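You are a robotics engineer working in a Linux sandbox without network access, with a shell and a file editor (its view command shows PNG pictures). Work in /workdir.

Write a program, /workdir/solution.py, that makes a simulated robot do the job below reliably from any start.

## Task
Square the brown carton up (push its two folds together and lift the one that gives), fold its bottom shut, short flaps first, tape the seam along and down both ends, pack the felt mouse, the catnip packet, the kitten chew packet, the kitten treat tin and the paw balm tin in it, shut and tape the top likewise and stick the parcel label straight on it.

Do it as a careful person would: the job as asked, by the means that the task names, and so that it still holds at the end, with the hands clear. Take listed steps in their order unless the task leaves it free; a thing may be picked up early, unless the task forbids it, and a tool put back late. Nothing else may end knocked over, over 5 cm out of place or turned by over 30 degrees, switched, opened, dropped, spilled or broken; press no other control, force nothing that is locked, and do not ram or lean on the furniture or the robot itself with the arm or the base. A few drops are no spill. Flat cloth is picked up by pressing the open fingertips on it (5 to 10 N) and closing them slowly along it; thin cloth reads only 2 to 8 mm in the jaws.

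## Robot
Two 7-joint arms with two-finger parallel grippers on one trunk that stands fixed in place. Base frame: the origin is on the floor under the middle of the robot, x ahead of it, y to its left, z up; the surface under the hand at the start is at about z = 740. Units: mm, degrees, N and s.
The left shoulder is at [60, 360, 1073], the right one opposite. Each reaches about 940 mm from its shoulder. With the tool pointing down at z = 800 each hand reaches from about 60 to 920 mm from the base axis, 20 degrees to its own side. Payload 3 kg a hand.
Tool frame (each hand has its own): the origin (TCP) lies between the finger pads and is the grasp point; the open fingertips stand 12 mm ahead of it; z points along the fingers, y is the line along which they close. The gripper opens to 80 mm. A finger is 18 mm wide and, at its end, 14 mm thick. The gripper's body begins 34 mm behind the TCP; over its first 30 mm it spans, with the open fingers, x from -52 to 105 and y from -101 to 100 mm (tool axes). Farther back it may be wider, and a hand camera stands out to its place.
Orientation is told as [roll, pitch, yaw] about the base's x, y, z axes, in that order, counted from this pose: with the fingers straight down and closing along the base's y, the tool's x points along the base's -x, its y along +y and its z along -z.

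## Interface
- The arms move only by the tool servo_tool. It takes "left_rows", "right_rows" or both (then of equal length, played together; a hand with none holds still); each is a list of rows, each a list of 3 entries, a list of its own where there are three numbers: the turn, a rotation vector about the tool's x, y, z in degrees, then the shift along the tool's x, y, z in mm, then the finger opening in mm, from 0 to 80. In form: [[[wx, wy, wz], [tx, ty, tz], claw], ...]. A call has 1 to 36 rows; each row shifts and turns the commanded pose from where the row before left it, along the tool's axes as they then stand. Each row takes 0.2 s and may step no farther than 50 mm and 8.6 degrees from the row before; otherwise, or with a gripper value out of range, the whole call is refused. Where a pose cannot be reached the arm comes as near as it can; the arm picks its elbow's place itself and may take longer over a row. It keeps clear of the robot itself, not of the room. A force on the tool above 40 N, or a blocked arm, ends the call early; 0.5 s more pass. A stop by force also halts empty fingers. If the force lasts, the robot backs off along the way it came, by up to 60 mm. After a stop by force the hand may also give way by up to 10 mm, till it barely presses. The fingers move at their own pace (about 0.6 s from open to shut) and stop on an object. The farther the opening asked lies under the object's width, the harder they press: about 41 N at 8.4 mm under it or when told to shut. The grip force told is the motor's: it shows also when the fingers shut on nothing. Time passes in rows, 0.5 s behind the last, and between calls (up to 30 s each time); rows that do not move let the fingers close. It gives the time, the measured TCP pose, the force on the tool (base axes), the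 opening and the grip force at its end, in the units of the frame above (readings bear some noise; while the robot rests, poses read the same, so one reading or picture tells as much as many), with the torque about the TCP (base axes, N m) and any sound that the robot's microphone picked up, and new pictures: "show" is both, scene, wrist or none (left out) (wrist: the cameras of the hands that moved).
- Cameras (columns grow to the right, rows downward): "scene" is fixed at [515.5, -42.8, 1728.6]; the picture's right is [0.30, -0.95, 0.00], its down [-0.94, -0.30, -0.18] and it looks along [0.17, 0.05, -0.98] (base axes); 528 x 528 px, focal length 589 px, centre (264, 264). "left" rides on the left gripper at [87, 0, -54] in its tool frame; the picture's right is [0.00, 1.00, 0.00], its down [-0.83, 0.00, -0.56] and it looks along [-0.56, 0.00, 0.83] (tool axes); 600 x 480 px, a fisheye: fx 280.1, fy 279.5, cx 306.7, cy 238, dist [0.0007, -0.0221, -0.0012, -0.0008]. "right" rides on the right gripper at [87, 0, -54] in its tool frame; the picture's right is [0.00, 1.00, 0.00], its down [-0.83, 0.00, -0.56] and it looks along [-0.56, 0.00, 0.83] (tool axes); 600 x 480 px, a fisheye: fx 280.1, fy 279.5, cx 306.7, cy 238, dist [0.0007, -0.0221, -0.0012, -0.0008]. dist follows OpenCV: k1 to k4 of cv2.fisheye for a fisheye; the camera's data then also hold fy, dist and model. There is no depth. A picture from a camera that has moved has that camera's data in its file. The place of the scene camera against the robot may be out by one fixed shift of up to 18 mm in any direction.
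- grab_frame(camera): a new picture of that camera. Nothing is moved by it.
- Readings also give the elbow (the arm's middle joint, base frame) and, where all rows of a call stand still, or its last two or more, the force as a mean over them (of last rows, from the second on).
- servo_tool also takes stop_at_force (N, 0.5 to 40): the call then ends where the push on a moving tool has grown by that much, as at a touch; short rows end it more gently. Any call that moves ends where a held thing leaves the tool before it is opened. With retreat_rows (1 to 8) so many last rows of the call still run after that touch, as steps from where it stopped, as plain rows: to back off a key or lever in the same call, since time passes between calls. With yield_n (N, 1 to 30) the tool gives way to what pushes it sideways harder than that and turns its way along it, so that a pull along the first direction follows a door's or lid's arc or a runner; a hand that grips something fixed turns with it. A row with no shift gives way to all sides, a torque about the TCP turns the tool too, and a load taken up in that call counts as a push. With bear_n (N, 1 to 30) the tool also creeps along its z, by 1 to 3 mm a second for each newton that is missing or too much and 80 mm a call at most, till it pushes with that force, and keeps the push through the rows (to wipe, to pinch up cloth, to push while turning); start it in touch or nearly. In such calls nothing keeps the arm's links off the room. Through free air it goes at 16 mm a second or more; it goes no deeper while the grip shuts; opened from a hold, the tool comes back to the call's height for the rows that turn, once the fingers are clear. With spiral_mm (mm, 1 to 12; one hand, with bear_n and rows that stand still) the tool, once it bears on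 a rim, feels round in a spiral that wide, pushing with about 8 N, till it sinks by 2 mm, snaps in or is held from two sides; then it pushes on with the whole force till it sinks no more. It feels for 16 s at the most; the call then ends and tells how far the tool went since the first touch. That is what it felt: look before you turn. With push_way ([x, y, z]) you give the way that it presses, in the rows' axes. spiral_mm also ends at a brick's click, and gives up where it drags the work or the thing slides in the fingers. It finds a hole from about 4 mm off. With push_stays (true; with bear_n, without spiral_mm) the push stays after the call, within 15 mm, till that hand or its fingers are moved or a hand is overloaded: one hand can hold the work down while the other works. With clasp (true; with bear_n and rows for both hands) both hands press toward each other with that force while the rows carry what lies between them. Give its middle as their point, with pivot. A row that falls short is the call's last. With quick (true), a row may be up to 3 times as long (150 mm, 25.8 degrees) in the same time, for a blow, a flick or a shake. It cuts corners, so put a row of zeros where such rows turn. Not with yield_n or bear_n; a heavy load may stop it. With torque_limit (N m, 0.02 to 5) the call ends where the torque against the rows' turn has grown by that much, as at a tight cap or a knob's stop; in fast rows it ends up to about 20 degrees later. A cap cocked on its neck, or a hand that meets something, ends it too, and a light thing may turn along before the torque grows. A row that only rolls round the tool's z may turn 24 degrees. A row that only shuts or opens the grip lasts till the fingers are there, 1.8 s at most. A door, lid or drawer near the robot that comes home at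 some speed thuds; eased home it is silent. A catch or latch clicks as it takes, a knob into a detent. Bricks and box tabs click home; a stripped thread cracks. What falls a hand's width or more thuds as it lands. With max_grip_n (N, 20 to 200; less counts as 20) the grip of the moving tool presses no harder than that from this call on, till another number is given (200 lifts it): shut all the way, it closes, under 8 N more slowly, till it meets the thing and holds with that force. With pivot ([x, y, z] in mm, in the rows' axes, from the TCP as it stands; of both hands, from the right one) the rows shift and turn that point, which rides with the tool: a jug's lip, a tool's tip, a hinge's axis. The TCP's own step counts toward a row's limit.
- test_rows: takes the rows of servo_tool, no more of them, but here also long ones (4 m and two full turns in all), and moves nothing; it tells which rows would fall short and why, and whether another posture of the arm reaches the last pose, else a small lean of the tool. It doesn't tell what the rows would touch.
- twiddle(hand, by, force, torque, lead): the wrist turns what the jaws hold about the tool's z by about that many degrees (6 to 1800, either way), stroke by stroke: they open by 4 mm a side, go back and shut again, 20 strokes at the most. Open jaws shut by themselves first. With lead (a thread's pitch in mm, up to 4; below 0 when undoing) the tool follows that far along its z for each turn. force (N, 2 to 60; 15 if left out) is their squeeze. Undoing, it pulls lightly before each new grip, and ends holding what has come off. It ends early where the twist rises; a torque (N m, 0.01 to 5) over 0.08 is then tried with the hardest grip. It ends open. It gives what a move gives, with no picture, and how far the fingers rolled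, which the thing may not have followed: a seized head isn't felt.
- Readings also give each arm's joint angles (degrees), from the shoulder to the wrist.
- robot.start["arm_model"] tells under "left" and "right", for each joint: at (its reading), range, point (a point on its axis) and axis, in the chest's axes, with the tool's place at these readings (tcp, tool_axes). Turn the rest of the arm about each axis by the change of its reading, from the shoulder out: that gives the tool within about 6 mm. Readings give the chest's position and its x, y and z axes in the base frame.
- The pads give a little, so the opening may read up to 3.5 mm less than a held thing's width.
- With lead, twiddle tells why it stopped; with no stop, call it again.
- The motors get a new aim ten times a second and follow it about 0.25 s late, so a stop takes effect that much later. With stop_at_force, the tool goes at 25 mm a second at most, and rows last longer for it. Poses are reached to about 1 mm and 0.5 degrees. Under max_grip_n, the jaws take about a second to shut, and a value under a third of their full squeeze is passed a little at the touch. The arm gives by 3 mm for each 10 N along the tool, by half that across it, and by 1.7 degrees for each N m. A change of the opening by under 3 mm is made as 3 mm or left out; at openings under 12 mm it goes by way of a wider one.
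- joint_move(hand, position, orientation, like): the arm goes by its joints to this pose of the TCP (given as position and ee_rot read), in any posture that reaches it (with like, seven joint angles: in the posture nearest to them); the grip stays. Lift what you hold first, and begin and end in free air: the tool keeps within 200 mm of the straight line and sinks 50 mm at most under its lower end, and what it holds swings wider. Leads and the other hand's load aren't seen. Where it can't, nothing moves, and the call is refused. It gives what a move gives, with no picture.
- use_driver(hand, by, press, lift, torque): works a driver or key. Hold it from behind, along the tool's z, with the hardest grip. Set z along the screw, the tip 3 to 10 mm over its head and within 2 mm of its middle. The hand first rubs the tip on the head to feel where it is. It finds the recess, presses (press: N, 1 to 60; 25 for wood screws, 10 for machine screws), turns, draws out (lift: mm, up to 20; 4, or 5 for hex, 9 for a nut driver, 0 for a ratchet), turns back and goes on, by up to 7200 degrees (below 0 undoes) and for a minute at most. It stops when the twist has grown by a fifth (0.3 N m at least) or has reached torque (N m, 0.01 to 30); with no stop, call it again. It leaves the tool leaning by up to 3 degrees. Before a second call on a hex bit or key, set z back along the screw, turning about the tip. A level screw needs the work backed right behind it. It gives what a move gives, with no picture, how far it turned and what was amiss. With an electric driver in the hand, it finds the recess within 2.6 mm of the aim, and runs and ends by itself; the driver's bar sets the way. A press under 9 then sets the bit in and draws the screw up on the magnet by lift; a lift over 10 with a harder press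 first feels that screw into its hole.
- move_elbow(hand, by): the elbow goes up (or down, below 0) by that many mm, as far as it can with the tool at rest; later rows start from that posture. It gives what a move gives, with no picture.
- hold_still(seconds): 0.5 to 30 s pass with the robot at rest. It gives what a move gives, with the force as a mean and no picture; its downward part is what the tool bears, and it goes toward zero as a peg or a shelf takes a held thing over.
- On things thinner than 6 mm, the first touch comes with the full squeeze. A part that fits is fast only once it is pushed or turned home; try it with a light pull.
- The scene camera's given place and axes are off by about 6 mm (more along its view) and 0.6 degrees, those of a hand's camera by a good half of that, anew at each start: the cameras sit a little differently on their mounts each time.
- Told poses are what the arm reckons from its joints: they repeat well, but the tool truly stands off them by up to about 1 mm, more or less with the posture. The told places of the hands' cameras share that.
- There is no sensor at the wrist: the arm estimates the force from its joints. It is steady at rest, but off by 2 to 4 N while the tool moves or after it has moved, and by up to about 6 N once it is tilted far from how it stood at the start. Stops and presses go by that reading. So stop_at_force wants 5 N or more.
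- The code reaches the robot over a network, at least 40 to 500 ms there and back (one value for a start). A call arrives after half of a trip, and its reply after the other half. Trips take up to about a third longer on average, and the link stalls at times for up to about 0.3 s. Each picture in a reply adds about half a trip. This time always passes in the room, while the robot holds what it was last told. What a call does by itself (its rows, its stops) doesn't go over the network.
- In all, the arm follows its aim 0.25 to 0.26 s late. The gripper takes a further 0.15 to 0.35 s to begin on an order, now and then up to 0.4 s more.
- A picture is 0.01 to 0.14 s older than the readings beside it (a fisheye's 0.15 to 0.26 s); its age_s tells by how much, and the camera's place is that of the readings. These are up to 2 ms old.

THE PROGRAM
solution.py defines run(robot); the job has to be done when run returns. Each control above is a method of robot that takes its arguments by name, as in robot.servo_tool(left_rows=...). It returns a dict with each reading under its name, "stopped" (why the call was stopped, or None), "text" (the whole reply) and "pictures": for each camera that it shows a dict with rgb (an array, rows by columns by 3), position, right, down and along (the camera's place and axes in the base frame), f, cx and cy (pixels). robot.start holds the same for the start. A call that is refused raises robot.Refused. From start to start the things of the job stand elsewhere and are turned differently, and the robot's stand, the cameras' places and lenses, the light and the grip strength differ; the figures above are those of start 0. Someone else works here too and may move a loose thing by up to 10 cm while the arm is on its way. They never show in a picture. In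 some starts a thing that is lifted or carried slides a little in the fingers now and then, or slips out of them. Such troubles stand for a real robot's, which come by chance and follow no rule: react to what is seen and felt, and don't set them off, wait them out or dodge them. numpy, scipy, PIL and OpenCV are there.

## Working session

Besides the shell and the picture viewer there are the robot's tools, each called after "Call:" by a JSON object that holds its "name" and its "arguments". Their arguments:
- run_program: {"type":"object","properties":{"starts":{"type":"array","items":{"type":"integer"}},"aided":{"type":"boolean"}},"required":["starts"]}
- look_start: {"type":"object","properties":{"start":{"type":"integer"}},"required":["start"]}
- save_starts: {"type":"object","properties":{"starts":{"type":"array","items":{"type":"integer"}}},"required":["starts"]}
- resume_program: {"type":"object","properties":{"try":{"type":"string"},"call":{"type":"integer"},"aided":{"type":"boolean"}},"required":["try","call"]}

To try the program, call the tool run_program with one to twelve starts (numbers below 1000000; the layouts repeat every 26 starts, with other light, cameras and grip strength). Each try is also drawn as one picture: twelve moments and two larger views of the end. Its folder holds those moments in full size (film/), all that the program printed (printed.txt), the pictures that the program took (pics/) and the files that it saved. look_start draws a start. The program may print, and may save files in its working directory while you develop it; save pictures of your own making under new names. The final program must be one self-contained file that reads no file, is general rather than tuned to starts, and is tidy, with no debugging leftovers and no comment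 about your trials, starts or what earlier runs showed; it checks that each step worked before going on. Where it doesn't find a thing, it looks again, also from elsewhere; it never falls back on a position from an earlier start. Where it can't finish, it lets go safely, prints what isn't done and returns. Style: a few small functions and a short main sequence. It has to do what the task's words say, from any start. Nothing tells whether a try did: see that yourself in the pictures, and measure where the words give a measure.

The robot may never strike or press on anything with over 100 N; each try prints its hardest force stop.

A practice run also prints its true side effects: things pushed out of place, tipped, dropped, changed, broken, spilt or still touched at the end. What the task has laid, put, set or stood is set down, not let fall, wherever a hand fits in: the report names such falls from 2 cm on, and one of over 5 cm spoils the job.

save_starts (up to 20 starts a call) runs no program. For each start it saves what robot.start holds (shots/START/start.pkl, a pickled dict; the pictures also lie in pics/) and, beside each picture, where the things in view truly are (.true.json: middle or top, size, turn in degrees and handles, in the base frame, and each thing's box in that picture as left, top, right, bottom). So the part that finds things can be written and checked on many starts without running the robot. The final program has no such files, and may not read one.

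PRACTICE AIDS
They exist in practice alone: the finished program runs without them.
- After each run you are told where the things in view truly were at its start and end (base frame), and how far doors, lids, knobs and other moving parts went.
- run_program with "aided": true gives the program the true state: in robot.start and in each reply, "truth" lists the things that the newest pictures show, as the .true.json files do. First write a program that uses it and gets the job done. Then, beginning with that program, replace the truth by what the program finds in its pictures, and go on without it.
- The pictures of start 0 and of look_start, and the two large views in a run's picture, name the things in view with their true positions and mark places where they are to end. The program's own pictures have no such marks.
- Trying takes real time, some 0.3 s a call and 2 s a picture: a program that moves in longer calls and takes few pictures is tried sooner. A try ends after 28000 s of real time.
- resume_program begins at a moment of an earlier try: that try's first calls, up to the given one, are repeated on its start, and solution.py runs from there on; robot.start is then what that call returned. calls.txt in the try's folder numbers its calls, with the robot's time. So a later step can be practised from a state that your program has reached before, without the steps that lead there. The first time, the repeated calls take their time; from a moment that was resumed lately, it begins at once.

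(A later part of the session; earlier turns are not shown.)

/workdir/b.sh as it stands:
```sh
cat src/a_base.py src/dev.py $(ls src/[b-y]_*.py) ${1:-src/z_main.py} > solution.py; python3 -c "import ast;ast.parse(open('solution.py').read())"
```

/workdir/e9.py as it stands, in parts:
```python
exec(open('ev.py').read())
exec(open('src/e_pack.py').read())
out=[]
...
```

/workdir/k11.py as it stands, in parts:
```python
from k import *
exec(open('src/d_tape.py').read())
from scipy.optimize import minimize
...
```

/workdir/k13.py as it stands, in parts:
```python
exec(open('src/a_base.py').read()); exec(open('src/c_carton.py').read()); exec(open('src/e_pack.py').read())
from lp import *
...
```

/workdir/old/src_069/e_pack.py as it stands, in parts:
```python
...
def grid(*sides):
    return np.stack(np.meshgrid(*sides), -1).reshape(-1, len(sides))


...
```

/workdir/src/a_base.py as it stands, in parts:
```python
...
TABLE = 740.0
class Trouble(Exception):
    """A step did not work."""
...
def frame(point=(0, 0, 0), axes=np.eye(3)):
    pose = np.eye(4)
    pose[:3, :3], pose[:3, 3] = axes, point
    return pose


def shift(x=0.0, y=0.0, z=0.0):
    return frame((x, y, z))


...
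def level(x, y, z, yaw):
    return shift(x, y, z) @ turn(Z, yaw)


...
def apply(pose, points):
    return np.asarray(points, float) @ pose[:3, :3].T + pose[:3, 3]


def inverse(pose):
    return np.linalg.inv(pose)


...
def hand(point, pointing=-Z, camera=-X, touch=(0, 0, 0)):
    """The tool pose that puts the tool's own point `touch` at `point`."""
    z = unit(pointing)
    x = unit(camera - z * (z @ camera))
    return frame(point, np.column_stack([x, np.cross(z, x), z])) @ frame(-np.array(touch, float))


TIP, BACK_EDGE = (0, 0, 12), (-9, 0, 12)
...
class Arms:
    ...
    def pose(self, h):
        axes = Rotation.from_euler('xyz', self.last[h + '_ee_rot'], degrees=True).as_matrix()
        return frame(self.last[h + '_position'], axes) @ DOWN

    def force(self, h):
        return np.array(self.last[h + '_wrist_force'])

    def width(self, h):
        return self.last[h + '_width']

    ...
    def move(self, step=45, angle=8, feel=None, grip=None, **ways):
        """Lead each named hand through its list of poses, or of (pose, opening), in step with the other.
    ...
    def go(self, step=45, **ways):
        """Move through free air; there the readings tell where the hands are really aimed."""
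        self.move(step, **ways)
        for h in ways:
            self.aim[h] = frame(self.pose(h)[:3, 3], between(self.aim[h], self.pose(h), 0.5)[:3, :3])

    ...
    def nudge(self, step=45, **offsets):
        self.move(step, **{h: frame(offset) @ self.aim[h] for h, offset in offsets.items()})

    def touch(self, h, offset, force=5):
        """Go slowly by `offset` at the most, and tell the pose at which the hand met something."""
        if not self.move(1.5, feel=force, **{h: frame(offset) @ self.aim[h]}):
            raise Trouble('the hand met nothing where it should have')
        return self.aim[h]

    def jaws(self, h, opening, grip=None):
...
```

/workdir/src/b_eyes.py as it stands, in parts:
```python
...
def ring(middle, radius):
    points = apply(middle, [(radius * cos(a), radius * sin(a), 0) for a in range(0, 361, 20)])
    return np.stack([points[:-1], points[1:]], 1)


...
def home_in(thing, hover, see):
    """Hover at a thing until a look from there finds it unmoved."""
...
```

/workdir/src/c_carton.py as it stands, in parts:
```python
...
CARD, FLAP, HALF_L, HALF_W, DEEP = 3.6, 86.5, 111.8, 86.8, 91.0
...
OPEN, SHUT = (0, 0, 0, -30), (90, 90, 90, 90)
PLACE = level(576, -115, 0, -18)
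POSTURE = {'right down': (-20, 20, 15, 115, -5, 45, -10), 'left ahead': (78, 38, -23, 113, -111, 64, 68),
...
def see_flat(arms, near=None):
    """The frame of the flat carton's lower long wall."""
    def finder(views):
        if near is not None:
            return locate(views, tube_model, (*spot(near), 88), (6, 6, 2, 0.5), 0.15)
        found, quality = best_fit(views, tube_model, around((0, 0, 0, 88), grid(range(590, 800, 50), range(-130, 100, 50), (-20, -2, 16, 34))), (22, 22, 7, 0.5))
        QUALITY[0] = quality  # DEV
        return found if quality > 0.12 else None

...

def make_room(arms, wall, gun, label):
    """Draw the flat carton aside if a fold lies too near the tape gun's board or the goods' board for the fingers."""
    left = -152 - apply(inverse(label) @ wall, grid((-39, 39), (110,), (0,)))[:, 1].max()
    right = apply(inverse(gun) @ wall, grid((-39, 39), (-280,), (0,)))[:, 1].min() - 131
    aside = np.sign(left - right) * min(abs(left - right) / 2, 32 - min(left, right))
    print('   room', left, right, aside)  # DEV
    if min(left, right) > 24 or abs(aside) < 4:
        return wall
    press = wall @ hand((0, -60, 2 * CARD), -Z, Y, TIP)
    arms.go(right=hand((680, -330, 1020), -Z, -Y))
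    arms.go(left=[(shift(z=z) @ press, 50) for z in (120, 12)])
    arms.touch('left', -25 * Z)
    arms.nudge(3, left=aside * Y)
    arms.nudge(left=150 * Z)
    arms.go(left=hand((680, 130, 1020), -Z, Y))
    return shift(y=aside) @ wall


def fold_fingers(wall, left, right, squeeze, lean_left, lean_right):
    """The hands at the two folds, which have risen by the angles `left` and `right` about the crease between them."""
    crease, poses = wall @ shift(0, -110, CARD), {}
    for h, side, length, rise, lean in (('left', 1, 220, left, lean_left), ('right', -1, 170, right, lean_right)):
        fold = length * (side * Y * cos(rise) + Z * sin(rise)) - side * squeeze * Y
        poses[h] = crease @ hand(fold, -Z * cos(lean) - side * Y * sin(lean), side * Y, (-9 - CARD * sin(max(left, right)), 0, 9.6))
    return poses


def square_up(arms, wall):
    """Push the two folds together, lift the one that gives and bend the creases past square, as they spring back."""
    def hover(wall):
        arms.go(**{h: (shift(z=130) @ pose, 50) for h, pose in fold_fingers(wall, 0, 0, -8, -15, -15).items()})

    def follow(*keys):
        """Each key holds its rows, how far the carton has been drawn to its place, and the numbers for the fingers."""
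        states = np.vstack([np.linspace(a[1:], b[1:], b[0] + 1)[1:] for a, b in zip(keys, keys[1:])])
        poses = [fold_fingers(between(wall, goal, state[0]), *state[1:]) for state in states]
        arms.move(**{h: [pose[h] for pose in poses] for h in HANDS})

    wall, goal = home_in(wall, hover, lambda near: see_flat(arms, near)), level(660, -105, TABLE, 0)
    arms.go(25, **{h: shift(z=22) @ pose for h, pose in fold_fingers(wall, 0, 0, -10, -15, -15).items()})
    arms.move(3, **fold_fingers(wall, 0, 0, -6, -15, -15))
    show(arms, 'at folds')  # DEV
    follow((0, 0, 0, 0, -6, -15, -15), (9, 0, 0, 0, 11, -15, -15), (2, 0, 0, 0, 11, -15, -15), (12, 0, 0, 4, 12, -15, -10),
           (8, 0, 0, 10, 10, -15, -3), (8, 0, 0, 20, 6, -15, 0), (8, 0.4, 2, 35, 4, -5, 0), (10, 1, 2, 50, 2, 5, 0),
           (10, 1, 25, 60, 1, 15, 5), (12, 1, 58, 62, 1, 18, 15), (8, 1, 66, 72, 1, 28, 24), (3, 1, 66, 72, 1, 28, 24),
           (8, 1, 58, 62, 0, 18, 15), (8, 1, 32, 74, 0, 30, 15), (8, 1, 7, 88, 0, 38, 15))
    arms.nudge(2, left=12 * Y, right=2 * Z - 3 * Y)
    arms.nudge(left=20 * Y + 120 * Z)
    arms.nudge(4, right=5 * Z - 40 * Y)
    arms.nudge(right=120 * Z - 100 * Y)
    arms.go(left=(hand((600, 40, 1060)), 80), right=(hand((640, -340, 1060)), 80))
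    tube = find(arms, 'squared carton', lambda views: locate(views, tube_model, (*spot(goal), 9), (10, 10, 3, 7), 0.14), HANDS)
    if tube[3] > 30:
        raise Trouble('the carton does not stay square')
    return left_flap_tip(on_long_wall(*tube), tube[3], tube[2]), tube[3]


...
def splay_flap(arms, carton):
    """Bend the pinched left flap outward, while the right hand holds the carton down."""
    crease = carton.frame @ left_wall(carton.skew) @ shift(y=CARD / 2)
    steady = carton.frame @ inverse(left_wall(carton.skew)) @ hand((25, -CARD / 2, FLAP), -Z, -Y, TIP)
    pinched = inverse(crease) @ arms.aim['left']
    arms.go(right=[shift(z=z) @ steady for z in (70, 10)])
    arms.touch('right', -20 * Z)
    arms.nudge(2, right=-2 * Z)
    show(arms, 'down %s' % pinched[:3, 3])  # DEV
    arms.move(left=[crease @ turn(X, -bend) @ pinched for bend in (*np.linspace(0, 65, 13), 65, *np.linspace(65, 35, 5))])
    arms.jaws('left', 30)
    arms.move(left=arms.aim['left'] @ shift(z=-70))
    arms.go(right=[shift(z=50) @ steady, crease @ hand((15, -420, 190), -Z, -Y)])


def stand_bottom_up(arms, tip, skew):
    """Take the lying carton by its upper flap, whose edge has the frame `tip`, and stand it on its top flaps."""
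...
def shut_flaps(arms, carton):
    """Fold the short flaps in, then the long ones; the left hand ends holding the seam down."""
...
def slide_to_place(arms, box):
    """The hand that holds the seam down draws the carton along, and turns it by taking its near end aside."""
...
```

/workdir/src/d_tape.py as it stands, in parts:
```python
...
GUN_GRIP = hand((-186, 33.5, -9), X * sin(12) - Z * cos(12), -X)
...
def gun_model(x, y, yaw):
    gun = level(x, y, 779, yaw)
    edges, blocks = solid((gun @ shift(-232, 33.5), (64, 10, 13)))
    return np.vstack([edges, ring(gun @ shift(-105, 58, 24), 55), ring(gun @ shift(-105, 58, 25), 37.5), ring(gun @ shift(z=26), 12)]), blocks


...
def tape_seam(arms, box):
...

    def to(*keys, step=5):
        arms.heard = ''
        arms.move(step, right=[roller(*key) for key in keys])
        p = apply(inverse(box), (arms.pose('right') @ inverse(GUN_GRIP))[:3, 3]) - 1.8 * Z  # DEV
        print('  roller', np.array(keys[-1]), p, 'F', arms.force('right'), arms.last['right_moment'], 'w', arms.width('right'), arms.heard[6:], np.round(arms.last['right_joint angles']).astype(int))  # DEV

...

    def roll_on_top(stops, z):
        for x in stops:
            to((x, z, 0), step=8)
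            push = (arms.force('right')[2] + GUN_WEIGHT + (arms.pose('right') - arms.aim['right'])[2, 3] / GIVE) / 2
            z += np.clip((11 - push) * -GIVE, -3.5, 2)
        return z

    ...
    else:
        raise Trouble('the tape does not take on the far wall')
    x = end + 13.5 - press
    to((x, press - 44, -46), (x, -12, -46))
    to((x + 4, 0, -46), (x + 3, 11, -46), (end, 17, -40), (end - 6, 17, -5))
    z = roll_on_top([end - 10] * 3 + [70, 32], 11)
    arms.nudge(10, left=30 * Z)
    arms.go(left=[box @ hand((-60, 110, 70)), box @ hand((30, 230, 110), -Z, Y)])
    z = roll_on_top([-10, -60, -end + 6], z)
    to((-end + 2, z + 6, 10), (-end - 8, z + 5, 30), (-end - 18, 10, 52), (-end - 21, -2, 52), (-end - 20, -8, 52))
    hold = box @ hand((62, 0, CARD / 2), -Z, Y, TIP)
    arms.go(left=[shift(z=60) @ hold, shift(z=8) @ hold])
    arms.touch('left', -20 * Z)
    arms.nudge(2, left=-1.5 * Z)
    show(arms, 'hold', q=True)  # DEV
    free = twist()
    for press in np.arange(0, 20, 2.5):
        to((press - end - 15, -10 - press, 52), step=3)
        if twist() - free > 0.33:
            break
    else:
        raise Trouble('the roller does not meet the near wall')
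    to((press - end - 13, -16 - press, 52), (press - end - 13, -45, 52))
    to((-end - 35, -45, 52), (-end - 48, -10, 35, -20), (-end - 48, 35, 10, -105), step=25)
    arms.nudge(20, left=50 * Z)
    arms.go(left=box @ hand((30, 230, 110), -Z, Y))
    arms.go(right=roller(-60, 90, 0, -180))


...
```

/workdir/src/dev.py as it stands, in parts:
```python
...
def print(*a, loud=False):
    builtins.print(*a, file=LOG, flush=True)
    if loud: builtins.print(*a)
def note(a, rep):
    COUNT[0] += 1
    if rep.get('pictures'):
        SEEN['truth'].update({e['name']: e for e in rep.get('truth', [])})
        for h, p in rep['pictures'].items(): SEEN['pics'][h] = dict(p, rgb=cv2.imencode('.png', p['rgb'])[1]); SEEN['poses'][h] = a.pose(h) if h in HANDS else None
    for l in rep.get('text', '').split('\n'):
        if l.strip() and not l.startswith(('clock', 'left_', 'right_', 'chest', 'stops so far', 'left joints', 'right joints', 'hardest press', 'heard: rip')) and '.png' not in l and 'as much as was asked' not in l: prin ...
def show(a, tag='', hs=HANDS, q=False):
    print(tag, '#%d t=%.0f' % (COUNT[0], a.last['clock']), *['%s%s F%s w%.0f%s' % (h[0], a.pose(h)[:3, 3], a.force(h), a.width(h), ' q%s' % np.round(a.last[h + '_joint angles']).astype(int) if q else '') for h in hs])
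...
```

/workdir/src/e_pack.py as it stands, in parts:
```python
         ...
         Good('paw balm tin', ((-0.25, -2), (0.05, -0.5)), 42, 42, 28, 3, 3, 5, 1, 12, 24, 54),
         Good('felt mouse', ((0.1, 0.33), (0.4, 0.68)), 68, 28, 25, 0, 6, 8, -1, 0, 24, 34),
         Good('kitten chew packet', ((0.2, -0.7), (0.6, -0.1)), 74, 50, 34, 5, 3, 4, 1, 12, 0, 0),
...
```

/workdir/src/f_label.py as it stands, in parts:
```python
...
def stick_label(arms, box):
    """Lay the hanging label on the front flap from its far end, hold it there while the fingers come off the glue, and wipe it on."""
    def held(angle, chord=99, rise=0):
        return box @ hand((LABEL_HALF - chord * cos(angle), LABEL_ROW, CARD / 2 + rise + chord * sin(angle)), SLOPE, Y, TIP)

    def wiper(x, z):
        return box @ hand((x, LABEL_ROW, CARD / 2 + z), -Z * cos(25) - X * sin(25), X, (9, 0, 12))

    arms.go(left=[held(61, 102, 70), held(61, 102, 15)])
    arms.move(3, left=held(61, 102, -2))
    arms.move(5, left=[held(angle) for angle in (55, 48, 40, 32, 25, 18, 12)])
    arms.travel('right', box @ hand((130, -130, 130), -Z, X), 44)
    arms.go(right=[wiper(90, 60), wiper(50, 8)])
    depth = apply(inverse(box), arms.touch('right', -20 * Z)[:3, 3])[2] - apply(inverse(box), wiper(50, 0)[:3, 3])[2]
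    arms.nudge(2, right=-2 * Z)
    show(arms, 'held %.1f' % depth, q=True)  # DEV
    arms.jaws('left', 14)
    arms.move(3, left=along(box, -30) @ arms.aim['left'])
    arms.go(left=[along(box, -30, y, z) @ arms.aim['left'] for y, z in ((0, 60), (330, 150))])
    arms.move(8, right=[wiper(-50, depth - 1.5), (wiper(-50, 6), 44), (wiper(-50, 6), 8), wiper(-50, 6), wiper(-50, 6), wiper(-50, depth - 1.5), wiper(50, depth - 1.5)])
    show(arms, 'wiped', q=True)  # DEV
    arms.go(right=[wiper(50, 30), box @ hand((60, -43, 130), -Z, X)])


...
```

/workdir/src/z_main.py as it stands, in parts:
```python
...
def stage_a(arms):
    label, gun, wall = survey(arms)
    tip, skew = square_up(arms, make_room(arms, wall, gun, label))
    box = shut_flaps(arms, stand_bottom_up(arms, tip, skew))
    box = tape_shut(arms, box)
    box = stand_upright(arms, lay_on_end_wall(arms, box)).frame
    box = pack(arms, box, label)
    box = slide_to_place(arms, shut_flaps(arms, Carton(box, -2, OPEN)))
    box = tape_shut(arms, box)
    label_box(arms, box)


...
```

View /workdir/v/a.png

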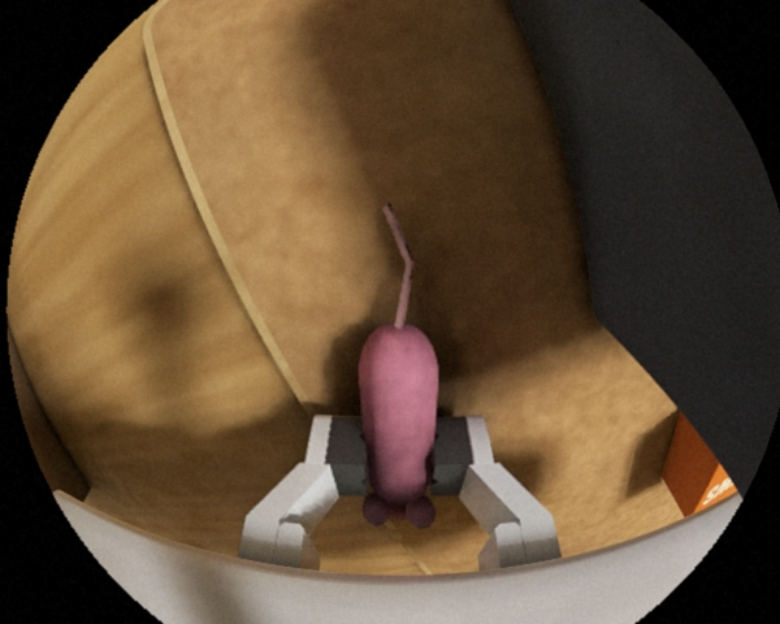

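```bash
cd /workdir && cp -r src old/src_070 && python3 - <<'E'
import re
def sub(f,a,b,n=1):
    s=open(f).read(); assert a in s,(f,a); open(f,'w').write(s.replace(a,b) if n==0 else s.replace(a,b,n))
sub('src/dev.py',"'heard: rip'))","'heard: rip', 'taken'))")
# base: press helper
sub('src/a_base.py','''    def touch(self, h, offset, force=5):
        """Go slowly by `offset` at the most, and tell the pose at which the hand met something."""
        if not self.move(1.5, feel=force, **{h: frame(offset) @ self.aim[h]}):
            raise Trouble('the hand met nothing where it should have')
        return self.aim[h]
''','''    def touch(self, h, reach, press=0.0):
        """Sink slowly by `reach` at the most, till the hand meets something, and then by `press` more."""
        if not self.move(1.5, feel=5, **{h: shift(z=-reach) @ self.aim[h]}):
            raise Trouble('the hand met nothing where it should have')
        if press:
            self.nudge(2, **{h: -press * Z})
''')
c='src/c_carton.py'
sub(c,"level(576, -115, 0, -18)","level(581, -115, 0, -18)")
sub(c,"(6, 6, 2, 0.5), 0.15)","(6, 6, 2, 0.5), 0.135)")
s=open(c).read()
a=s.index('def make_room'); b=s.index('def fold_fingers')
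s=s[:a]+'''def lack_of_room(wall, gun, label):
    """How far the flat carton must go to the left, for the fingers to fit in beside the tape gun's and the goods' boards."""
    left = -152 - apply(inverse(label) @ wall, grid((-39, 39), (110,), (0,)))[:, 1].max()
    right = apply(inverse(gun) @ wall, grid((-39, 39), (-280,), (0,)))[:, 1].min() - 131
    aside = np.sign(left - right) * min(abs(left - right) / 2, 32 - min(left, right))
    print('   room %.0f %.0f %.0f' % (left, right, aside))  # DEV
    return 0 if min(left, right) > 22 or abs(aside) < 6 else aside


def draw_aside(arms, wall, aside):
    press = wall @ hand((0, -60, 2 * CARD), -Z, Y, TIP)
    arms.go(right=hand((680, -330, 1020), -Z, -Y))
    arms.go(left=[(shift(z=z) @ press, 50) for z in (130, 20)])
    arms.touch('left', 35, 3)
    show(arms, 'drag')  # DEV
    arms.nudge(3, left=aside * Y)
    arms.nudge(left=130 * Z)


def reach_folds(arms, wall, gun, label):
    """Hover over the flat carton's folds, once there is room at both."""
    for _ in range(6):
        aside = lack_of_room(wall, gun, label)
        if aside:
            draw_aside(arms, wall, aside)
        expected = shift(y=aside) @ wall
        arms.go(**{h: (shift(z=130) @ pose, 50) for h, pose in fold_fingers(expected, 0, 0, -8, -15, -15).items()})
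        wall = see_flat(arms, expected)
        if np.linalg.norm((wall - expected)[:3, 3]) < 12 and not lack_of_room(wall, gun, label):
            return wall
    raise Trouble("the fingers find no room at the carton's folds")


'''+s[b:]
open(c,'w').write(s)
sub(c,'''def square_up(arms, wall):''','''def square_up(arms, wall, label):''')
sub(c,'''    def hover(wall):
        arms.go(**{h: (shift(z=130) @ pose, 50) for h, pose in fold_fingers(wall, 0, 0, -8, -15, -15).items()})

''','')
sub(c,"wall, goal = home_in(wall, hover, lambda near: see_flat(arms, near)), level(660, -105, TABLE, 0)","goal = level(660, min(-105, label[1, 3] - 395), TABLE, 0)")
sub(c,"(8, 1, 7, 88, 0, 38, 15))\n    arms.nudge(2, left=12 * Y, right","(8, 1, 12, 86, 0, 36, 15))\n    arms.nudge(2, left=12 * Y + 4 * Z, right")
sub(c,"arms.touch('left', -25 * Z)\n        carton","arms.touch('left', 25)\n        carton")
sub(c,"    arms.touch('right', -20 * Z)\n    arms.nudge(2, right=-2 * Z)\n","    arms.touch('right', 20, 2)\n")
d='src/d_tape.py'
s=open(d).read()
s=s.replace("shift(-232, 33.5)","shift(-229.5, 34.5)").replace("shift(-105, 58, 24)","shift(-102.5, 59, 24)").replace("shift(-105, 58, 25)","shift(-102.5, 59, 25)").replace("ring(gun @ shift(z=26), 12)","ring(gun @ shift(2.5, 1, 26), 12)")
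a=s.index("        p = apply(inverse(box), (arms.pose('right')"); b=s.index('    def roll_on_top')
s=s[:a]+'''        back = (inverse(box) @ (arms.pose('right') - arms.aim['right']) @ inverse(GUN_GRIP))[:3, 3]
        print('  roller', np.array(keys[-1]), back, 'F', arms.force('right'), arms.last['right_moment'], 'w', arms.width('right'), arms.heard[6:], np.round(arms.last['right_joint angles']).astype(int)[[3, 6]])  # DEV
        return back

'''+s[b:]
s=s.replace('''    def to(*keys, step=5):
''','''    def to(*keys, step=5):
        """Lead the roller through the keys, and tell by how much it is held back from the last."""
''')
a=s.index("    to((-end + 2, z + 6, 10)"); b=s.index("    to((-end - 35, -45, 52)")
s=s[:a]+'''    x, z = -end - 19, -15
    free = to((-end + 2, top + 6, 10), (-end - 8, top + 5, 30), (-end - 18, 10, 52), (-end - 22, -2, 52), (x, z, 52))[0]
    hold = box @ hand((62, 0, CARD / 2), -Z, Y, TIP)
    arms.go(left=[shift(z=60) @ hold, shift(z=8) @ hold])
    arms.touch('left', 20, 4.5)
    show(arms, 'hold')  # DEV
    while free - to((x, z, 52), step=3)[0] < 3.2:
        x, z = x + 2.5, z - 1
        if x > 5 - end:
            raise Trouble('the roller does not meet the near wall')
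    for z in np.linspace(z, -52, 5)[1:]:
        x += np.clip(4 - free + to((x + 0.5, z, 52), step=4)[0], -1, 3)
'''+s[b:]
s=s.replace("    z = roll_on_top([-10, -60, -end + 6], z)","    top = roll_on_top([-10, -60, -end + 6], z)").replace("to((-end - 35, -45, 52)","to((-end - 35, -52, 52)")
open(d,'w').write(s)
e='src/e_pack.py'
sub(e,"68, 28, 25, 0, 6, 8, -1","68, 28, 25, 0, 8, 28, -1")
l='src/f_label.py'
sub(l,'''    depth = apply(inverse(box), arms.touch('right', -20 * Z)[:3, 3])[2] - apply(inverse(box), wiper(50, 0)[:3, 3])[2]
    arms.nudge(2, right=-2 * Z)
''','''    arms.touch('right', 20, 2)
    depth = (arms.aim['right'] - wiper(50, 0))[2, 3] + 2
''')
z='src/z_main.py'
sub(z,"square_up(arms, make_room(arms, wall, gun, label))","square_up(arms, reach_folds(arms, wall, gun, label), label)")
sub(z,"box = shut_flaps(arms, stand_bottom_up(arms, tip, skew))","box = slide_to_place(arms, shut_flaps(arms, stand_bottom_up(arms, tip, skew)))")
E
grep -n "touch(" src/*.py; sh b.sh
```

```text
src/a_base.py:161:    def touch(self, h, reach, press=0.0):
src/c_carton.py:89:    arms.touch('left', 35, 3)
src/c_carton.py:166:        arms.touch('left', 25)
src/c_carton.py:182:    arms.touch('right', 20, 2)
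src/d_tape.py:85:    arms.touch('left', 20, 4.5)
src/f_label.py:44:    arms.touch('right', 20, 2)
```

Call:
{"name": "run_program", "arguments": {"starts": [28,29,30,31,32,104], "aided": true}}

```text
start 28: the program ran to its end; ended at 863 s after 375 calls; force stops 0; side effects: gift label is still touched; picture: runs/071_start28/film.png
truly, at the start (base frame, mm): brown carton middle [713.0, -43.0, 742.0], turned -108.0 degrees; felt mouse middle [664.0, 127.0, 762.0], turned -1.0 degrees; brown carton inside top [676.0, -31.0, 828.0], turned -108.0 degrees; catnip packet middle [841.0, 265.0, 766.0], turned -89.0 degrees; kitten chew packet middle [757.0, 268.0, 767.0], turned -94.0 degrees; kitten treat tin middle [839.0, 145.0, 771.0], turned -91.0 degrees; paw balm tin middle [760.0, 168.0, 764.0], turned -91.0 degrees; parcel label middle [587.0, 252.0, 825.0], turned -91.0 degrees; brown carton back wall middle [661.0, -205.0, 752.0], turned to 178.0 degrees (shut 90.0, open 0.0); brown carton back bottom flap middle [577.0, -178.0, 752.0], turned to 0.0 degrees (shut 90.0, open 0.0); brown carton right bottom flap middle [573.0, -203.0, 745.0], turned to -0.0 degrees (shut 90.0, open 0.0); brown carton back top flap middle [746.0, -232.0, 752.0], turned to 0.0 degrees (shut 90.0, open 0.0); blue tape gun middle [687.0, -432.0, 779.0], turned 1.0 degrees; label feeder middle [613.0, 251.0, 787.0], turned -91.0 degrees; tape gun board middle [692.0, -431.0, 745.0], turned -91.0 degrees; brown carton front bottom flap middle [629.0, -16.0, 742.0], turned to 0.0 degrees (shut 90.0, open 0.0)
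truly, at the end (base frame, mm): brown carton middle [558.0, -202.0, 787.0], turned 162.0 degrees; parcel label middle [595.0, 252.0, 845.0], turned -91.0 degrees; label feeder middle [613.0, 251.0, 787.0], turned -91.0 degrees; goods board middle [704.0, 209.0, 745.0], turned -91.0 degrees; blue tape gun middle [684.0, -432.0, 779.0], turned 4.0 degrees; tape gun board middle [692.0, -431.0, 745.0], turned -91.0 degrees; brown carton back wall middle [605.0, -35.0, 787.0], turned to 92.3 degrees (shut 90.0, open 0.0); brown carton front top flap middle [571.0, -161.0, 833.0], turned to 90.2 degrees (shut 90.0, open 0.0); brown carton left top flap middle [647.0, -141.0, 829.0], turned to 90.0 degrees (shut 90.0, open 0.0); brown carton left wall middle [688.0, -152.0, 787.0], turned to 87.7 degrees (shut 90.0, open 0.0); brown carton back top flap middle [592.0, -76.0, 833.0], turned to 90.2 degrees (shut 90.0, open 0.0); brown carton right top flap middle [517.0, -96.0, 829.0], turned to 90.0 degrees (shut 90.0, open 0.0); brown carton right wall middle [475.0, -84.0, 787.0], turned to 87.7 degrees (shut 90.0, open 0.0); ironing board middle [350.0, 650.0, 439.0], turned 0.0 degrees
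truly, parts that move: brown carton back wall turns from 90 (shut) to 0 (open) degrees: 178 at the start, 76.5 to 178 on the way, 92.3 at the end; brown carton back bottom flap turns from 90 (shut) to 0 (open) degrees: 0 at the start, -35 to 90.3 on the way, 90 at the end; brown carton right bottom flap turns from 90 (shut) to 0 (open) degrees: -0 at the start, -0 to 91.2 on the way, 89.7 at the end; brown carton back top flap turns from 90 (shut) to 0 (open) degrees: 0 at the start, -35.5 to 90.2 on the way, 90.2 at the end; brown carton front bottom flap turns from 90 (shut) to 0 (open) degrees: 0 at the start, -1.5 to 90.3 on the way, 90 at the end; brown carton left bottom flap turns from 90 (shut) to 0 (open) degrees: 0 at the start, 0 to 91.6 on the way, 89.7 at the end; brown carton right top flap turns from 90 (shut) to 0 (open) degrees: -0 at the start, -0 to 91.9 on the way, 90 at the end; brown carton right wall turns from 90 (shut) to 0 (open) degrees: 2 at the start, 2 to 103.5 on the way, 87.7 at the end
FAILED #372 t=862 stopped in row 5 (left hand): the held thing left the tool; the commanded pose is now the measured one | move:141 < take_label:1015 < label_box:1046 < stage_a:1074

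start 29: the program ran to its end; ended at 44 s after 25 calls; force stops 1, the hardest at 40 N; side effects: gift gun board is still touched; picture: runs/071_start29/film.png
truly, at the start (base frame, mm): brown carton middle [673.0, -16.0, 742.0], turned -83.0 degrees; felt mouse middle [661.0, 173.0, 762.0], turned 0.0 degrees; brown carton inside top [634.0, -21.0, 828.0], turned -83.0 degrees; catnip packet middle [836.0, 313.0, 766.0], turned -88.0 degrees; kitten chew packet middle [752.0, 315.0, 767.0], turned -93.0 degrees; kitten treat tin middle [836.0, 193.0, 771.0], turned -90.0 degrees; paw balm tin middle [756.0, 215.0, 764.0], turned -90.0 degrees; parcel label middle [583.0, 297.0, 825.0], turned -90.0 degrees; label feeder middle [609.0, 297.0, 787.0], turned -90.0 degrees; brown carton back bottom flap middle [606.0, -196.0, 752.0], turned to 0.0 degrees (shut 90.0, open 0.0); brown carton right bottom flap middle [613.0, -220.0, 745.0], turned to -0.0 degrees (shut 90.0, open 0.0); brown carton back wall middle [694.0, -185.0, 752.0], turned to 178.0 degrees (shut 90.0, open 0.0); brown carton front bottom flap middle [585.0, -27.0, 742.0], turned to 0.0 degrees (shut 90.0, open 0.0); blue tape gun middle [669.0, -387.0, 779.0], turned 9.0 degrees; brown carton left bottom flap middle [585.0, -2.0, 749.0], turned to 0.0 degrees (shut 90.0, open 0.0); goods board middle [700.0, 255.0, 745.0], turned -90.0 degrees
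truly, at the end (base frame, mm): brown carton middle [673.0, 3.0, 742.0], turned -83.0 degrees; felt mouse middle [661.0, 173.0, 762.0], turned 0.0 degrees; brown carton inside top [634.0, -2.0, 828.0], turned -83.0 degrees; catnip packet middle [836.0, 313.0, 766.0], turned -88.0 degrees; kitten chew packet middle [752.0, 315.0, 767.0], turned -93.0 degrees; kitten treat tin middle [836.0, 193.0, 771.0], turned -90.0 degrees; paw balm tin middle [756.0, 215.0, 764.0], turned -90.0 degrees; parcel label middle [583.0, 297.0, 825.0], turned -90.0 degrees; blue tape gun middle [669.0, -387.0, 779.0], turned 9.0 degrees; brown carton left wall middle [670.0, 28.0, 749.0], turned to 2.0 degrees (shut 90.0, open 0.0); tape gun board middle [673.0, -385.0, 745.0], turned -83.0 degrees; brown carton back wall middle [694.0, -165.0, 752.0], turned to 178.0 degrees (shut 90.0, open 0.0); brown carton left top flap middle [754.0, 39.0, 749.0], turned to 0.0 degrees (shut 90.0, open 0.0); brown carton right top flap middle [781.0, -180.0, 745.0], turned to -0.0 degrees (shut 90.0, open 0.0); brown carton left bottom flap middle [586.0, 18.0, 749.0], turned to 0.0 degrees (shut 90.0, open 0.0); goods board middle [700.0, 255.0, 745.0], turned -90.0 degrees
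truly, parts that move: brown carton back bottom flap turns from 90 (shut) to 0 (open) degrees: 0 at the start, 0 to 0 on the way, 0 at the end; brown carton right bottom flap turns from 90 (shut) to 0 (open) degrees: -0 at the start, -0 to -0 on the way, -0 at the end; brown carton back wall turns from 90 (shut) to 0 (open) degrees: 178 at the start, 178 to 178 on the way, 178 at the end; brown carton front bottom flap turns from 90 (shut) to 0 (open) degrees: 0 at the start, 0 to 0 on the way, 0 at the end; brown carton left bottom flap turns from 90 (shut) to 0 (open) degrees: 0 at the start, 0 to 0 on the way, 0 at the end; brown carton back top flap turns from 90 (shut) to 0 (open) degrees: 0 at the start, 0 to 0 on the way, 0 at the end; brown carton right wall turns from 90 (shut) to 0 (open) degrees: 2 at the start, 2 to 2 on the way, 2 at the end; brown carton right top flap turns from 90 (shut) to 0 (open) degrees: -0 at the start, -0 to -0 on the way, -0 at the end
FAILED #22 t=43 stopped in row 8 (right hand): the force on the tool passed its limit at 40 N (the readings are from after the stop); the commanded pose is now the measured one | move:141 < square_up:531 < stage_a:1067

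start 30: the program ran to its end; ended at 851 s after 402 calls; force stops 0; side effects: none; picture: runs/071_start30/film.png
truly, at the start (base frame, mm): brown carton middle [627.0, -23.0, 742.0], turned -56.0 degrees; felt mouse middle [661.0, 173.0, 762.0], turned 0.0 degrees; brown carton inside top [594.0, -46.0, 828.0], turned -56.0 degrees; catnip packet middle [836.0, 313.0, 766.0], turned -88.0 degrees; kitten chew packet middle [752.0, 315.0, 767.0], turned -93.0 degrees; kitten treat tin middle [836.0, 193.0, 771.0], turned -90.0 degrees; paw balm tin middle [756.0, 215.0, 764.0], turned -90.0 degrees; parcel label middle [583.0, 297.0, 825.0], turned -90.0 degrees; label feeder middle [609.0, 297.0, 787.0], turned -90.0 degrees; brown carton back bottom flap middle [647.0, -214.0, 752.0], turned to 0.0 degrees (shut 90.0, open 0.0); brown carton right bottom flap middle [665.0, -233.0, 745.0], turned to -0.0 degrees (shut 90.0, open 0.0); brown carton back wall middle [721.0, -165.0, 752.0], turned to 178.0 degrees (shut 90.0, open 0.0); brown carton front bottom flap middle [553.0, -73.0, 742.0], turned to 0.0 degrees (shut 90.0, open 0.0); brown carton left bottom flap middle [542.0, -50.0, 749.0], turned to 0.0 degrees (shut 90.0, open 0.0); blue tape gun middle [665.0, -445.0, 779.0], turned 8.0 degrees; goods board middle [700.0, 255.0, 745.0], turned -90.0 degrees
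truly, at the end (base frame, mm): brown carton middle [555.0, -217.0, 787.0], turned 178.0 degrees; parcel label middle [546.0, -176.0, 835.0], turned -92.0 degrees; brown carton left top flap middle [623.0, -135.0, 829.0], turned to 89.9 degrees (shut 90.0, open 0.0); brown carton front top flap middle [556.0, -174.0, 833.0], turned to 90.2 degrees (shut 90.0, open 0.0); brown carton back top flap middle [553.0, -87.0, 833.0], turned to 90.2 degrees (shut 90.0, open 0.0); brown carton left wall middle [667.0, -135.0, 787.0], turned to 87.7 degrees (shut 90.0, open 0.0); brown carton right top flap middle [486.0, -126.0, 829.0], turned to 89.9 degrees (shut 90.0, open 0.0); brown carton back wall middle [555.0, -44.0, 787.0], turned to 92.3 degrees (shut 90.0, open 0.0); label feeder middle [609.0, 297.0, 787.0], turned -90.0 degrees; brown carton right wall middle [443.0, -126.0, 787.0], turned to 87.7 degrees (shut 90.0, open 0.0); goods board middle [700.0, 255.0, 745.0], turned -90.0 degrees; blue tape gun middle [668.0, -442.0, 779.0], turned 11.0 degrees; tape gun board middle [670.0, -444.0, 745.0], turned -84.0 degrees; carton leaflet middle [1000.0, -93.0, 873.0], turned -82.0 degrees
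truly, parts that move: brown carton back bottom flap turns from 90 (shut) to 0 (open) degrees: 0 at the start, -35.1 to 90.2 on the way, 90 at the end; brown carton right bottom flap turns from 90 (shut) to 0 (open) degrees: -0 at the start, -0 to 91.2 on the way, 89.7 at the end; brown carton back wall turns from 90 (shut) to 0 (open) degrees: 178 at the start, 78 to 178 on the way, 92.3 at the end; brown carton front bottom flap turns from 90 (shut) to 0 (open) degrees: 0 at the start, -1.5 to 90.2 on the way, 90 at the end; brown carton left bottom flap turns from 90 (shut) to 0 (open) degrees: 0 at the start, 0 to 91.2 on the way, 89.7 at the end; brown carton back top flap turns from 90 (shut) to 0 (open) degrees: 0 at the start, -35 to 90.3 on the way, 90.2 at the end; brown carton left top flap turns from 90 (shut) to 0 (open) degrees: 0 at the start, -0.8 to 91.7 on the way, 89.9 at the end; brown carton front top flap turns from 90 (shut) to 0 (open) degrees: 0 at the start, -1.5 to 90.3 on the way, 90.2 at the end

start 31: the program ran to its end; ended at 355 s after 171 calls; force stops 0; side effects: none; picture: runs/071_start31/film.png
truly, at the start (base frame, mm): brown carton middle [714.0, -48.0, 742.0], turned -81.0 degrees; felt mouse middle [717.0, 127.0, 762.0], turned 0.0 degrees; brown carton inside top [675.0, -54.0, 828.0], turned -81.0 degrees; catnip packet middle [892.0, 266.0, 766.0], turned -88.0 degrees; kitten chew packet middle [808.0, 268.0, 767.0], turned -93.0 degrees; kitten treat tin middle [892.0, 146.0, 771.0], turned -90.0 degrees; paw balm tin middle [812.0, 168.0, 764.0], turned -90.0 degrees; parcel label middle [639.0, 251.0, 825.0], turned -90.0 degrees; label feeder middle [665.0, 251.0, 787.0], turned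 -90.0 degrees; brown carton back bottom flap middle [652.0, -229.0, 752.0], turned to 0.0 degrees (shut 90.0, open 0.0); brown carton right bottom flap middle [660.0, -253.0, 745.0], turned to -0.0 degrees (shut 90.0, open 0.0); goods board middle [756.0, 208.0, 745.0], turned -90.0 degrees; brown carton back wall middle [740.0, -216.0, 752.0], turned to 178.0 degrees (shut 90.0, open 0.0); brown carton right wall middle [744.0, -241.0, 745.0], turned to 2.0 degrees (shut 90.0, open 0.0); brown carton back top flap middle [828.0, -202.0, 752.0], turned to 0.0 degrees (shut 90.0, open 0.0); brown carton front bottom flap middle [626.0, -61.0, 742.0], turned to 0.0 degrees (shut 90.0, open 0.0)
truly, at the end (base frame, mm): brown carton middle [558.0, -199.0, 787.0], turned 162.0 degrees; felt mouse middle [717.0, 127.0, 762.0], turned 0.0 degrees; catnip packet middle [892.0, 266.0, 766.0], turned -88.0 degrees; kitten chew packet middle [808.0, 268.0, 767.0], turned -93.0 degrees; kitten treat tin middle [892.0, 146.0, 771.0], turned -90.0 degrees; paw balm tin middle [812.0, 168.0, 764.0], turned -90.0 degrees; parcel label middle [639.0, 251.0, 825.0], turned -90.0 degrees; goods board middle [756.0, 208.0, 745.0], turned -90.0 degrees; label feeder middle [665.0, 251.0, 787.0], turned -90.0 degrees; blue tape gun middle [717.0, -452.0, 779.0], turned -9.0 degrees; tape gun board middle [721.0, -454.0, 745.0], turned -103.0 degrees; brown carton front top flap middle [558.0, -198.0, 876.0], turned to 1.0 degrees (shut 90.0, open 0.0); brown carton back top flap middle [612.0, -12.0, 871.0], turned to -29.5 degrees (shut 90.0, open 0.0); brown carton left top flap middle [688.0, -150.0, 872.0], turned to 0.0 degrees (shut 90.0, open 0.0); brown carton back wall middle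 [605.0, -32.0, 787.0], turned to 92.3 degrees (shut 90.0, open 0.0); brown carton left wall middle [688.0, -150.0, 787.0], turned to 87.7 degrees (shut 90.0, open 0.0)
truly, parts that move: brown carton back bottom flap turns from 90 (shut) to 0 (open) degrees: 0 at the start, -35.1 to 90.3 on the way, 90.2 at the end; brown carton right bottom flap turns from 90 (shut) to 0 (open) degrees: -0 at the start, -0 to 91.2 on the way, 90 at the end; brown carton back wall turns from 90 (shut) to 0 (open) degrees: 178 at the start, 77.7 to 178 on the way, 92.3 at the end; brown carton right wall turns from 90 (shut) to 0 (open) degrees: 2 at the start, 2 to 102.4 on the way, 87.7 at the end; brown carton back top flap turns from 90 (shut) to 0 (open) degrees: 0 at the start, -35 to 7.1 on the way, -29.5 at the end; brown carton front bottom flap turns from 90 (shut) to 0 (open) degrees: 0 at the start, -1.5 to 90.3 on the way, 90.2 at the end; brown carton left wall turns from 90 (shut) to 0 (open) degrees: 2 at the start, 2 to 102.4 on the way, 87.7 at the end; brown carton left top flap turns from 90 (shut) to 0 (open) degrees: 0 at the start, 0 to 0 on the way, 0 at the end
FAILED #168 t=354 a pose was out of reach | move:141 < go:146 < travel:156 < hover:930 < home_in:389 < pick:932 < pack:982 < stage_a:1071

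start 32: the program ran to its end; ended at 48 s after 21 calls; force stops 1, the hardest at 42 N; side effects: none; picture: runs/071_start32/film.png
truly, at the start (base frame, mm): brown carton middle [720.0, 2.0, 742.0], turned -105.0 degrees; felt mouse middle [661.0, 173.0, 762.0], turned 0.0 degrees; brown carton inside top [681.0, 12.0, 828.0], turned -105.0 degrees; catnip packet middle [836.0, 313.0, 766.0], turned -88.0 degrees; kitten chew packet middle [752.0, 315.0, 767.0], turned -93.0 degrees; kitten treat tin middle [836.0, 193.0, 771.0], turned -90.0 degrees; paw balm tin middle [756.0, 215.0, 764.0], turned -90.0 degrees; parcel label middle [583.0, 297.0, 825.0], turned -90.0 degrees; label feeder middle [609.0, 297.0, 787.0], turned -90.0 degrees; brown carton back bottom flap middle [589.0, -139.0, 752.0], turned to 0.0 degrees (shut 90.0, open 0.0); brown carton right bottom flap middle [587.0, -164.0, 745.0], turned to -0.0 degrees (shut 90.0, open 0.0); brown carton back wall middle [675.0, -162.0, 752.0], turned to 178.0 degrees (shut 90.0, open 0.0); brown carton back top flap middle [761.0, -185.0, 752.0], turned to 0.0 degrees (shut 90.0, open 0.0); brown carton front bottom flap middle [634.0, 25.0, 742.0], turned to 0.0 degrees (shut 90.0, open 0.0); brown carton left bottom flap middle [644.0, 48.0, 749.0], turned to 0.0 degrees (shut 90.0, open 0.0); blue tape gun middle [653.0, -383.0, 779.0], turned 3.0 degrees
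truly, at the end (base frame, mm): brown carton middle [664.0, -81.0, 760.0], turned -90.0 degrees; felt mouse middle [661.0, 173.0, 762.0], turned 0.0 degrees; catnip packet middle [836.0, 313.0, 766.0], turned -88.0 degrees; kitten chew packet middle [752.0, 315.0, 767.0], turned -93.0 degrees; kitten treat tin middle [836.0, 193.0, 771.0], turned -90.0 degrees; paw balm tin middle [756.0, 215.0, 764.0], turned -90.0 degrees; parcel label middle [583.0, 297.0, 825.0], turned -90.0 degrees; brown carton left wall middle [664.0, -55.0, 763.0], turned to 2.0 degrees (shut 90.0, open 0.0); blue tape gun middle [653.0, -383.0, 779.0], turned 3.0 degrees; brown carton right wall middle [664.0, -273.0, 796.0], turned to 2.0 degrees (shut 90.0, open 0.0); brown carton left bottom flap middle [579.0, -55.0, 763.0], turned to -0.0 degrees (shut 90.0, open 0.0); brown carton left top flap middle [749.0, -55.0, 763.0], turned to 0.1 degrees (shut 90.0, open 0.0); brown carton back wall middle [664.0, -247.0, 799.0], turned to 178.0 degrees (shut 90.0, open 0.0); brown carton front bottom flap middle [575.0, -81.0, 761.0], turned to 0.4 degrees (shut 90.0, open 0.0); brown carton right bottom flap middle [579.0, -273.0, 796.0], turned to -0.5 degrees (shut 90.0, open 0.0); brown carton front top flap middle [753.0, -81.0, 760.0], turned to -0.1 degrees (shut 90.0, open 0.0)
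truly, parts that move: brown carton back bottom flap turns from 90 (shut) to 0 (open) degrees: 0 at the start, 0 to 0 on the way, 0 at the end; brown carton right bottom flap turns from 90 (shut) to 0 (open) degrees: -0 at the start, -0.5 to -0 on the way, -0.5 at the end; brown carton back wall turns from 90 (shut) to 0 (open) degrees: 178 at the start, 177.8 to 178 on the way, 178 at the end; brown carton back top flap turns from 90 (shut) to 0 (open) degrees: 0 at the start, 0 to 0 on the way, 0 at the end; brown carton front bottom flap turns from 90 (shut) to 0 (open) degrees: 0 at the start, 0 to 0.4 on the way, 0.4 at the end; brown carton left bottom flap turns from 90 (shut) to 0 (open) degrees: 0 at the start, 0 to 0 on the way, -0 at the end; brown carton right top flap turns from 90 (shut) to 0 (open) degrees: -0 at the start, -0 to -0 on the way, -0 at the end; brown carton right wall turns from 90 (shut) to 0 (open) degrees: 2 at the start, 2 to 2.2 on the way, 2 at the end
FAILED #18 t=46 stopped in row 24 (left hand): the force on the tool passed its limit at 42 N (the readings are from after the stop); the commanded pose is now the measured one | move:141 < follow:527 < square_up:533 < stage_a:1067

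start 104: the program ran to its end; ended at 232 s after 94 calls; force stops 0; side effects: gift back bottom is still touched; gift front bottom is still touched; gift gun is still touched; picture: runs/071_start104/film.png
truly, at the start (base frame, mm): brown carton middle [666.0, -18.0, 742.0], turned -90.0 degrees; felt mouse middle [661.0, 173.0, 762.0], turned 0.0 degrees; brown carton inside top [627.0, -18.0, 828.0], turned -90.0 degrees; catnip packet middle [836.0, 313.0, 766.0], turned -88.0 degrees; kitten chew packet middle [752.0, 315.0, 767.0], turned -93.0 degrees; kitten treat tin middle [836.0, 193.0, 771.0], turned -90.0 degrees; paw balm tin middle [756.0, 215.0, 764.0], turned -90.0 degrees; parcel label middle [583.0, 297.0, 825.0], turned -90.0 degrees; label feeder middle [609.0, 297.0, 787.0], turned -90.0 degrees; goods board middle [700.0, 255.0, 745.0], turned -90.0 degrees; brown carton back bottom flap middle [576.0, -188.0, 752.0], turned to 0.0 degrees (shut 90.0, open 0.0); brown carton front bottom flap middle [577.0, -18.0, 742.0], turned to 0.0 degrees (shut 90.0, open 0.0); brown carton left bottom flap middle [581.0, 7.0, 749.0], turned to 0.0 degrees (shut 90.0, open 0.0); brown carton back wall middle [665.0, -188.0, 752.0], turned to 178.0 degrees (shut 90.0, open 0.0); brown carton left wall middle [666.0, 7.0, 749.0], turned to 2.0 degrees (shut 90.0, open 0.0); tea towel middle [450.0, 702.0, 882.0], its own corners [[283.0, 815.0, 880.0], [285.0, 811.0, 882.0], [292.0, 812.0, 883.0], [296.0, 812.0, 886.0]], 27% lying open
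truly, at the end (base frame, mm): brown carton middle [554.0, -203.0, 871.0], turned -18.0 degrees; felt mouse middle [661.0, 173.0, 762.0], turned 0.0 degrees; brown carton inside top [581.0, -121.0, 911.0], turned -18.0 degrees; catnip packet middle [836.0, 313.0, 766.0], turned -88.0 degrees; kitten chew packet middle [752.0, 315.0, 767.0], turned -93.0 degrees; kitten treat tin middle [836.0, 193.0, 771.0], turned -90.0 degrees; paw balm tin middle [756.0, 215.0, 764.0], turned -90.0 degrees; parcel label middle [583.0, 297.0, 825.0], turned -90.0 degrees; brown carton left bottom flap middle [519.0, -102.0, 913.0], turned to 89.7 degrees (shut 90.0, open 0.0); brown carton left wall middle [478.0, -86.0, 871.0], turned to 87.7 degrees (shut 90.0, open 0.0); blue tape gun middle [826.0, -201.0, 945.0], turned 161.0 degrees; brown carton front bottom flap middle [568.0, -162.0, 917.0], turned to 90.0 degrees (shut 90.0, open 0.0); brown carton back bottom flap middle [601.0, -81.0, 917.0], turned to 90.0 degrees (shut 90.0, open 0.0); brown carton back wall middle [615.0, -40.0, 871.0], turned to 92.3 degrees (shut 90.0, open 0.0); brown carton left top flap middle [478.0, -86.0, 787.0], turned to 0.0 degrees (shut 90.0, open 0.0); brown carton right bottom flap middle [650.0, -142.0, 913.0], turned to 89.7 degrees (shut 90.0, open 0.0)
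truly, parts that move: brown carton back bottom flap turns from 90 (shut) to 0 (open) degrees: 0 at the start, -35.3 to 90.3 on the way, 90 at the end; brown carton front bottom flap turns from 90 (shut) to 0 (open) degrees: 0 at the start, -1.5 to 90.3 on the way, 90 at the end; brown carton left bottom flap turns from 90 (shut) to 0 (open) degrees: 0 at the start, 0 to 91.6 on the way, 89.7 at the end; brown carton back wall turns from 90 (shut) to 0 (open) degrees: 178 at the start, 76.6 to 178 on the way, 92.3 at the end; brown carton left wall turns from 90 (shut) to 0 (open) degrees: 2 at the start, 2 to 103.4 on the way, 87.7 at the end; brown carton back top flap turns from 90 (shut) to 0 (open) degrees: 0 at the start, 0 to 0.9 on the way, 0.9 at the end; brown carton right wall turns from 90 (shut) to 0 (open) degrees: 2 at the start, 2 to 103.4 on the way, 87.7 at the end; brown carton right top flap turns from 90 (shut) to 0 (open) degrees: -0 at the start, -0 to -0 on the way, -0 at the end
FAILED #91 t=230 the tape does not take on the far wall | tape_seam:800 < tape_shut:848 < stage_a:1069
```

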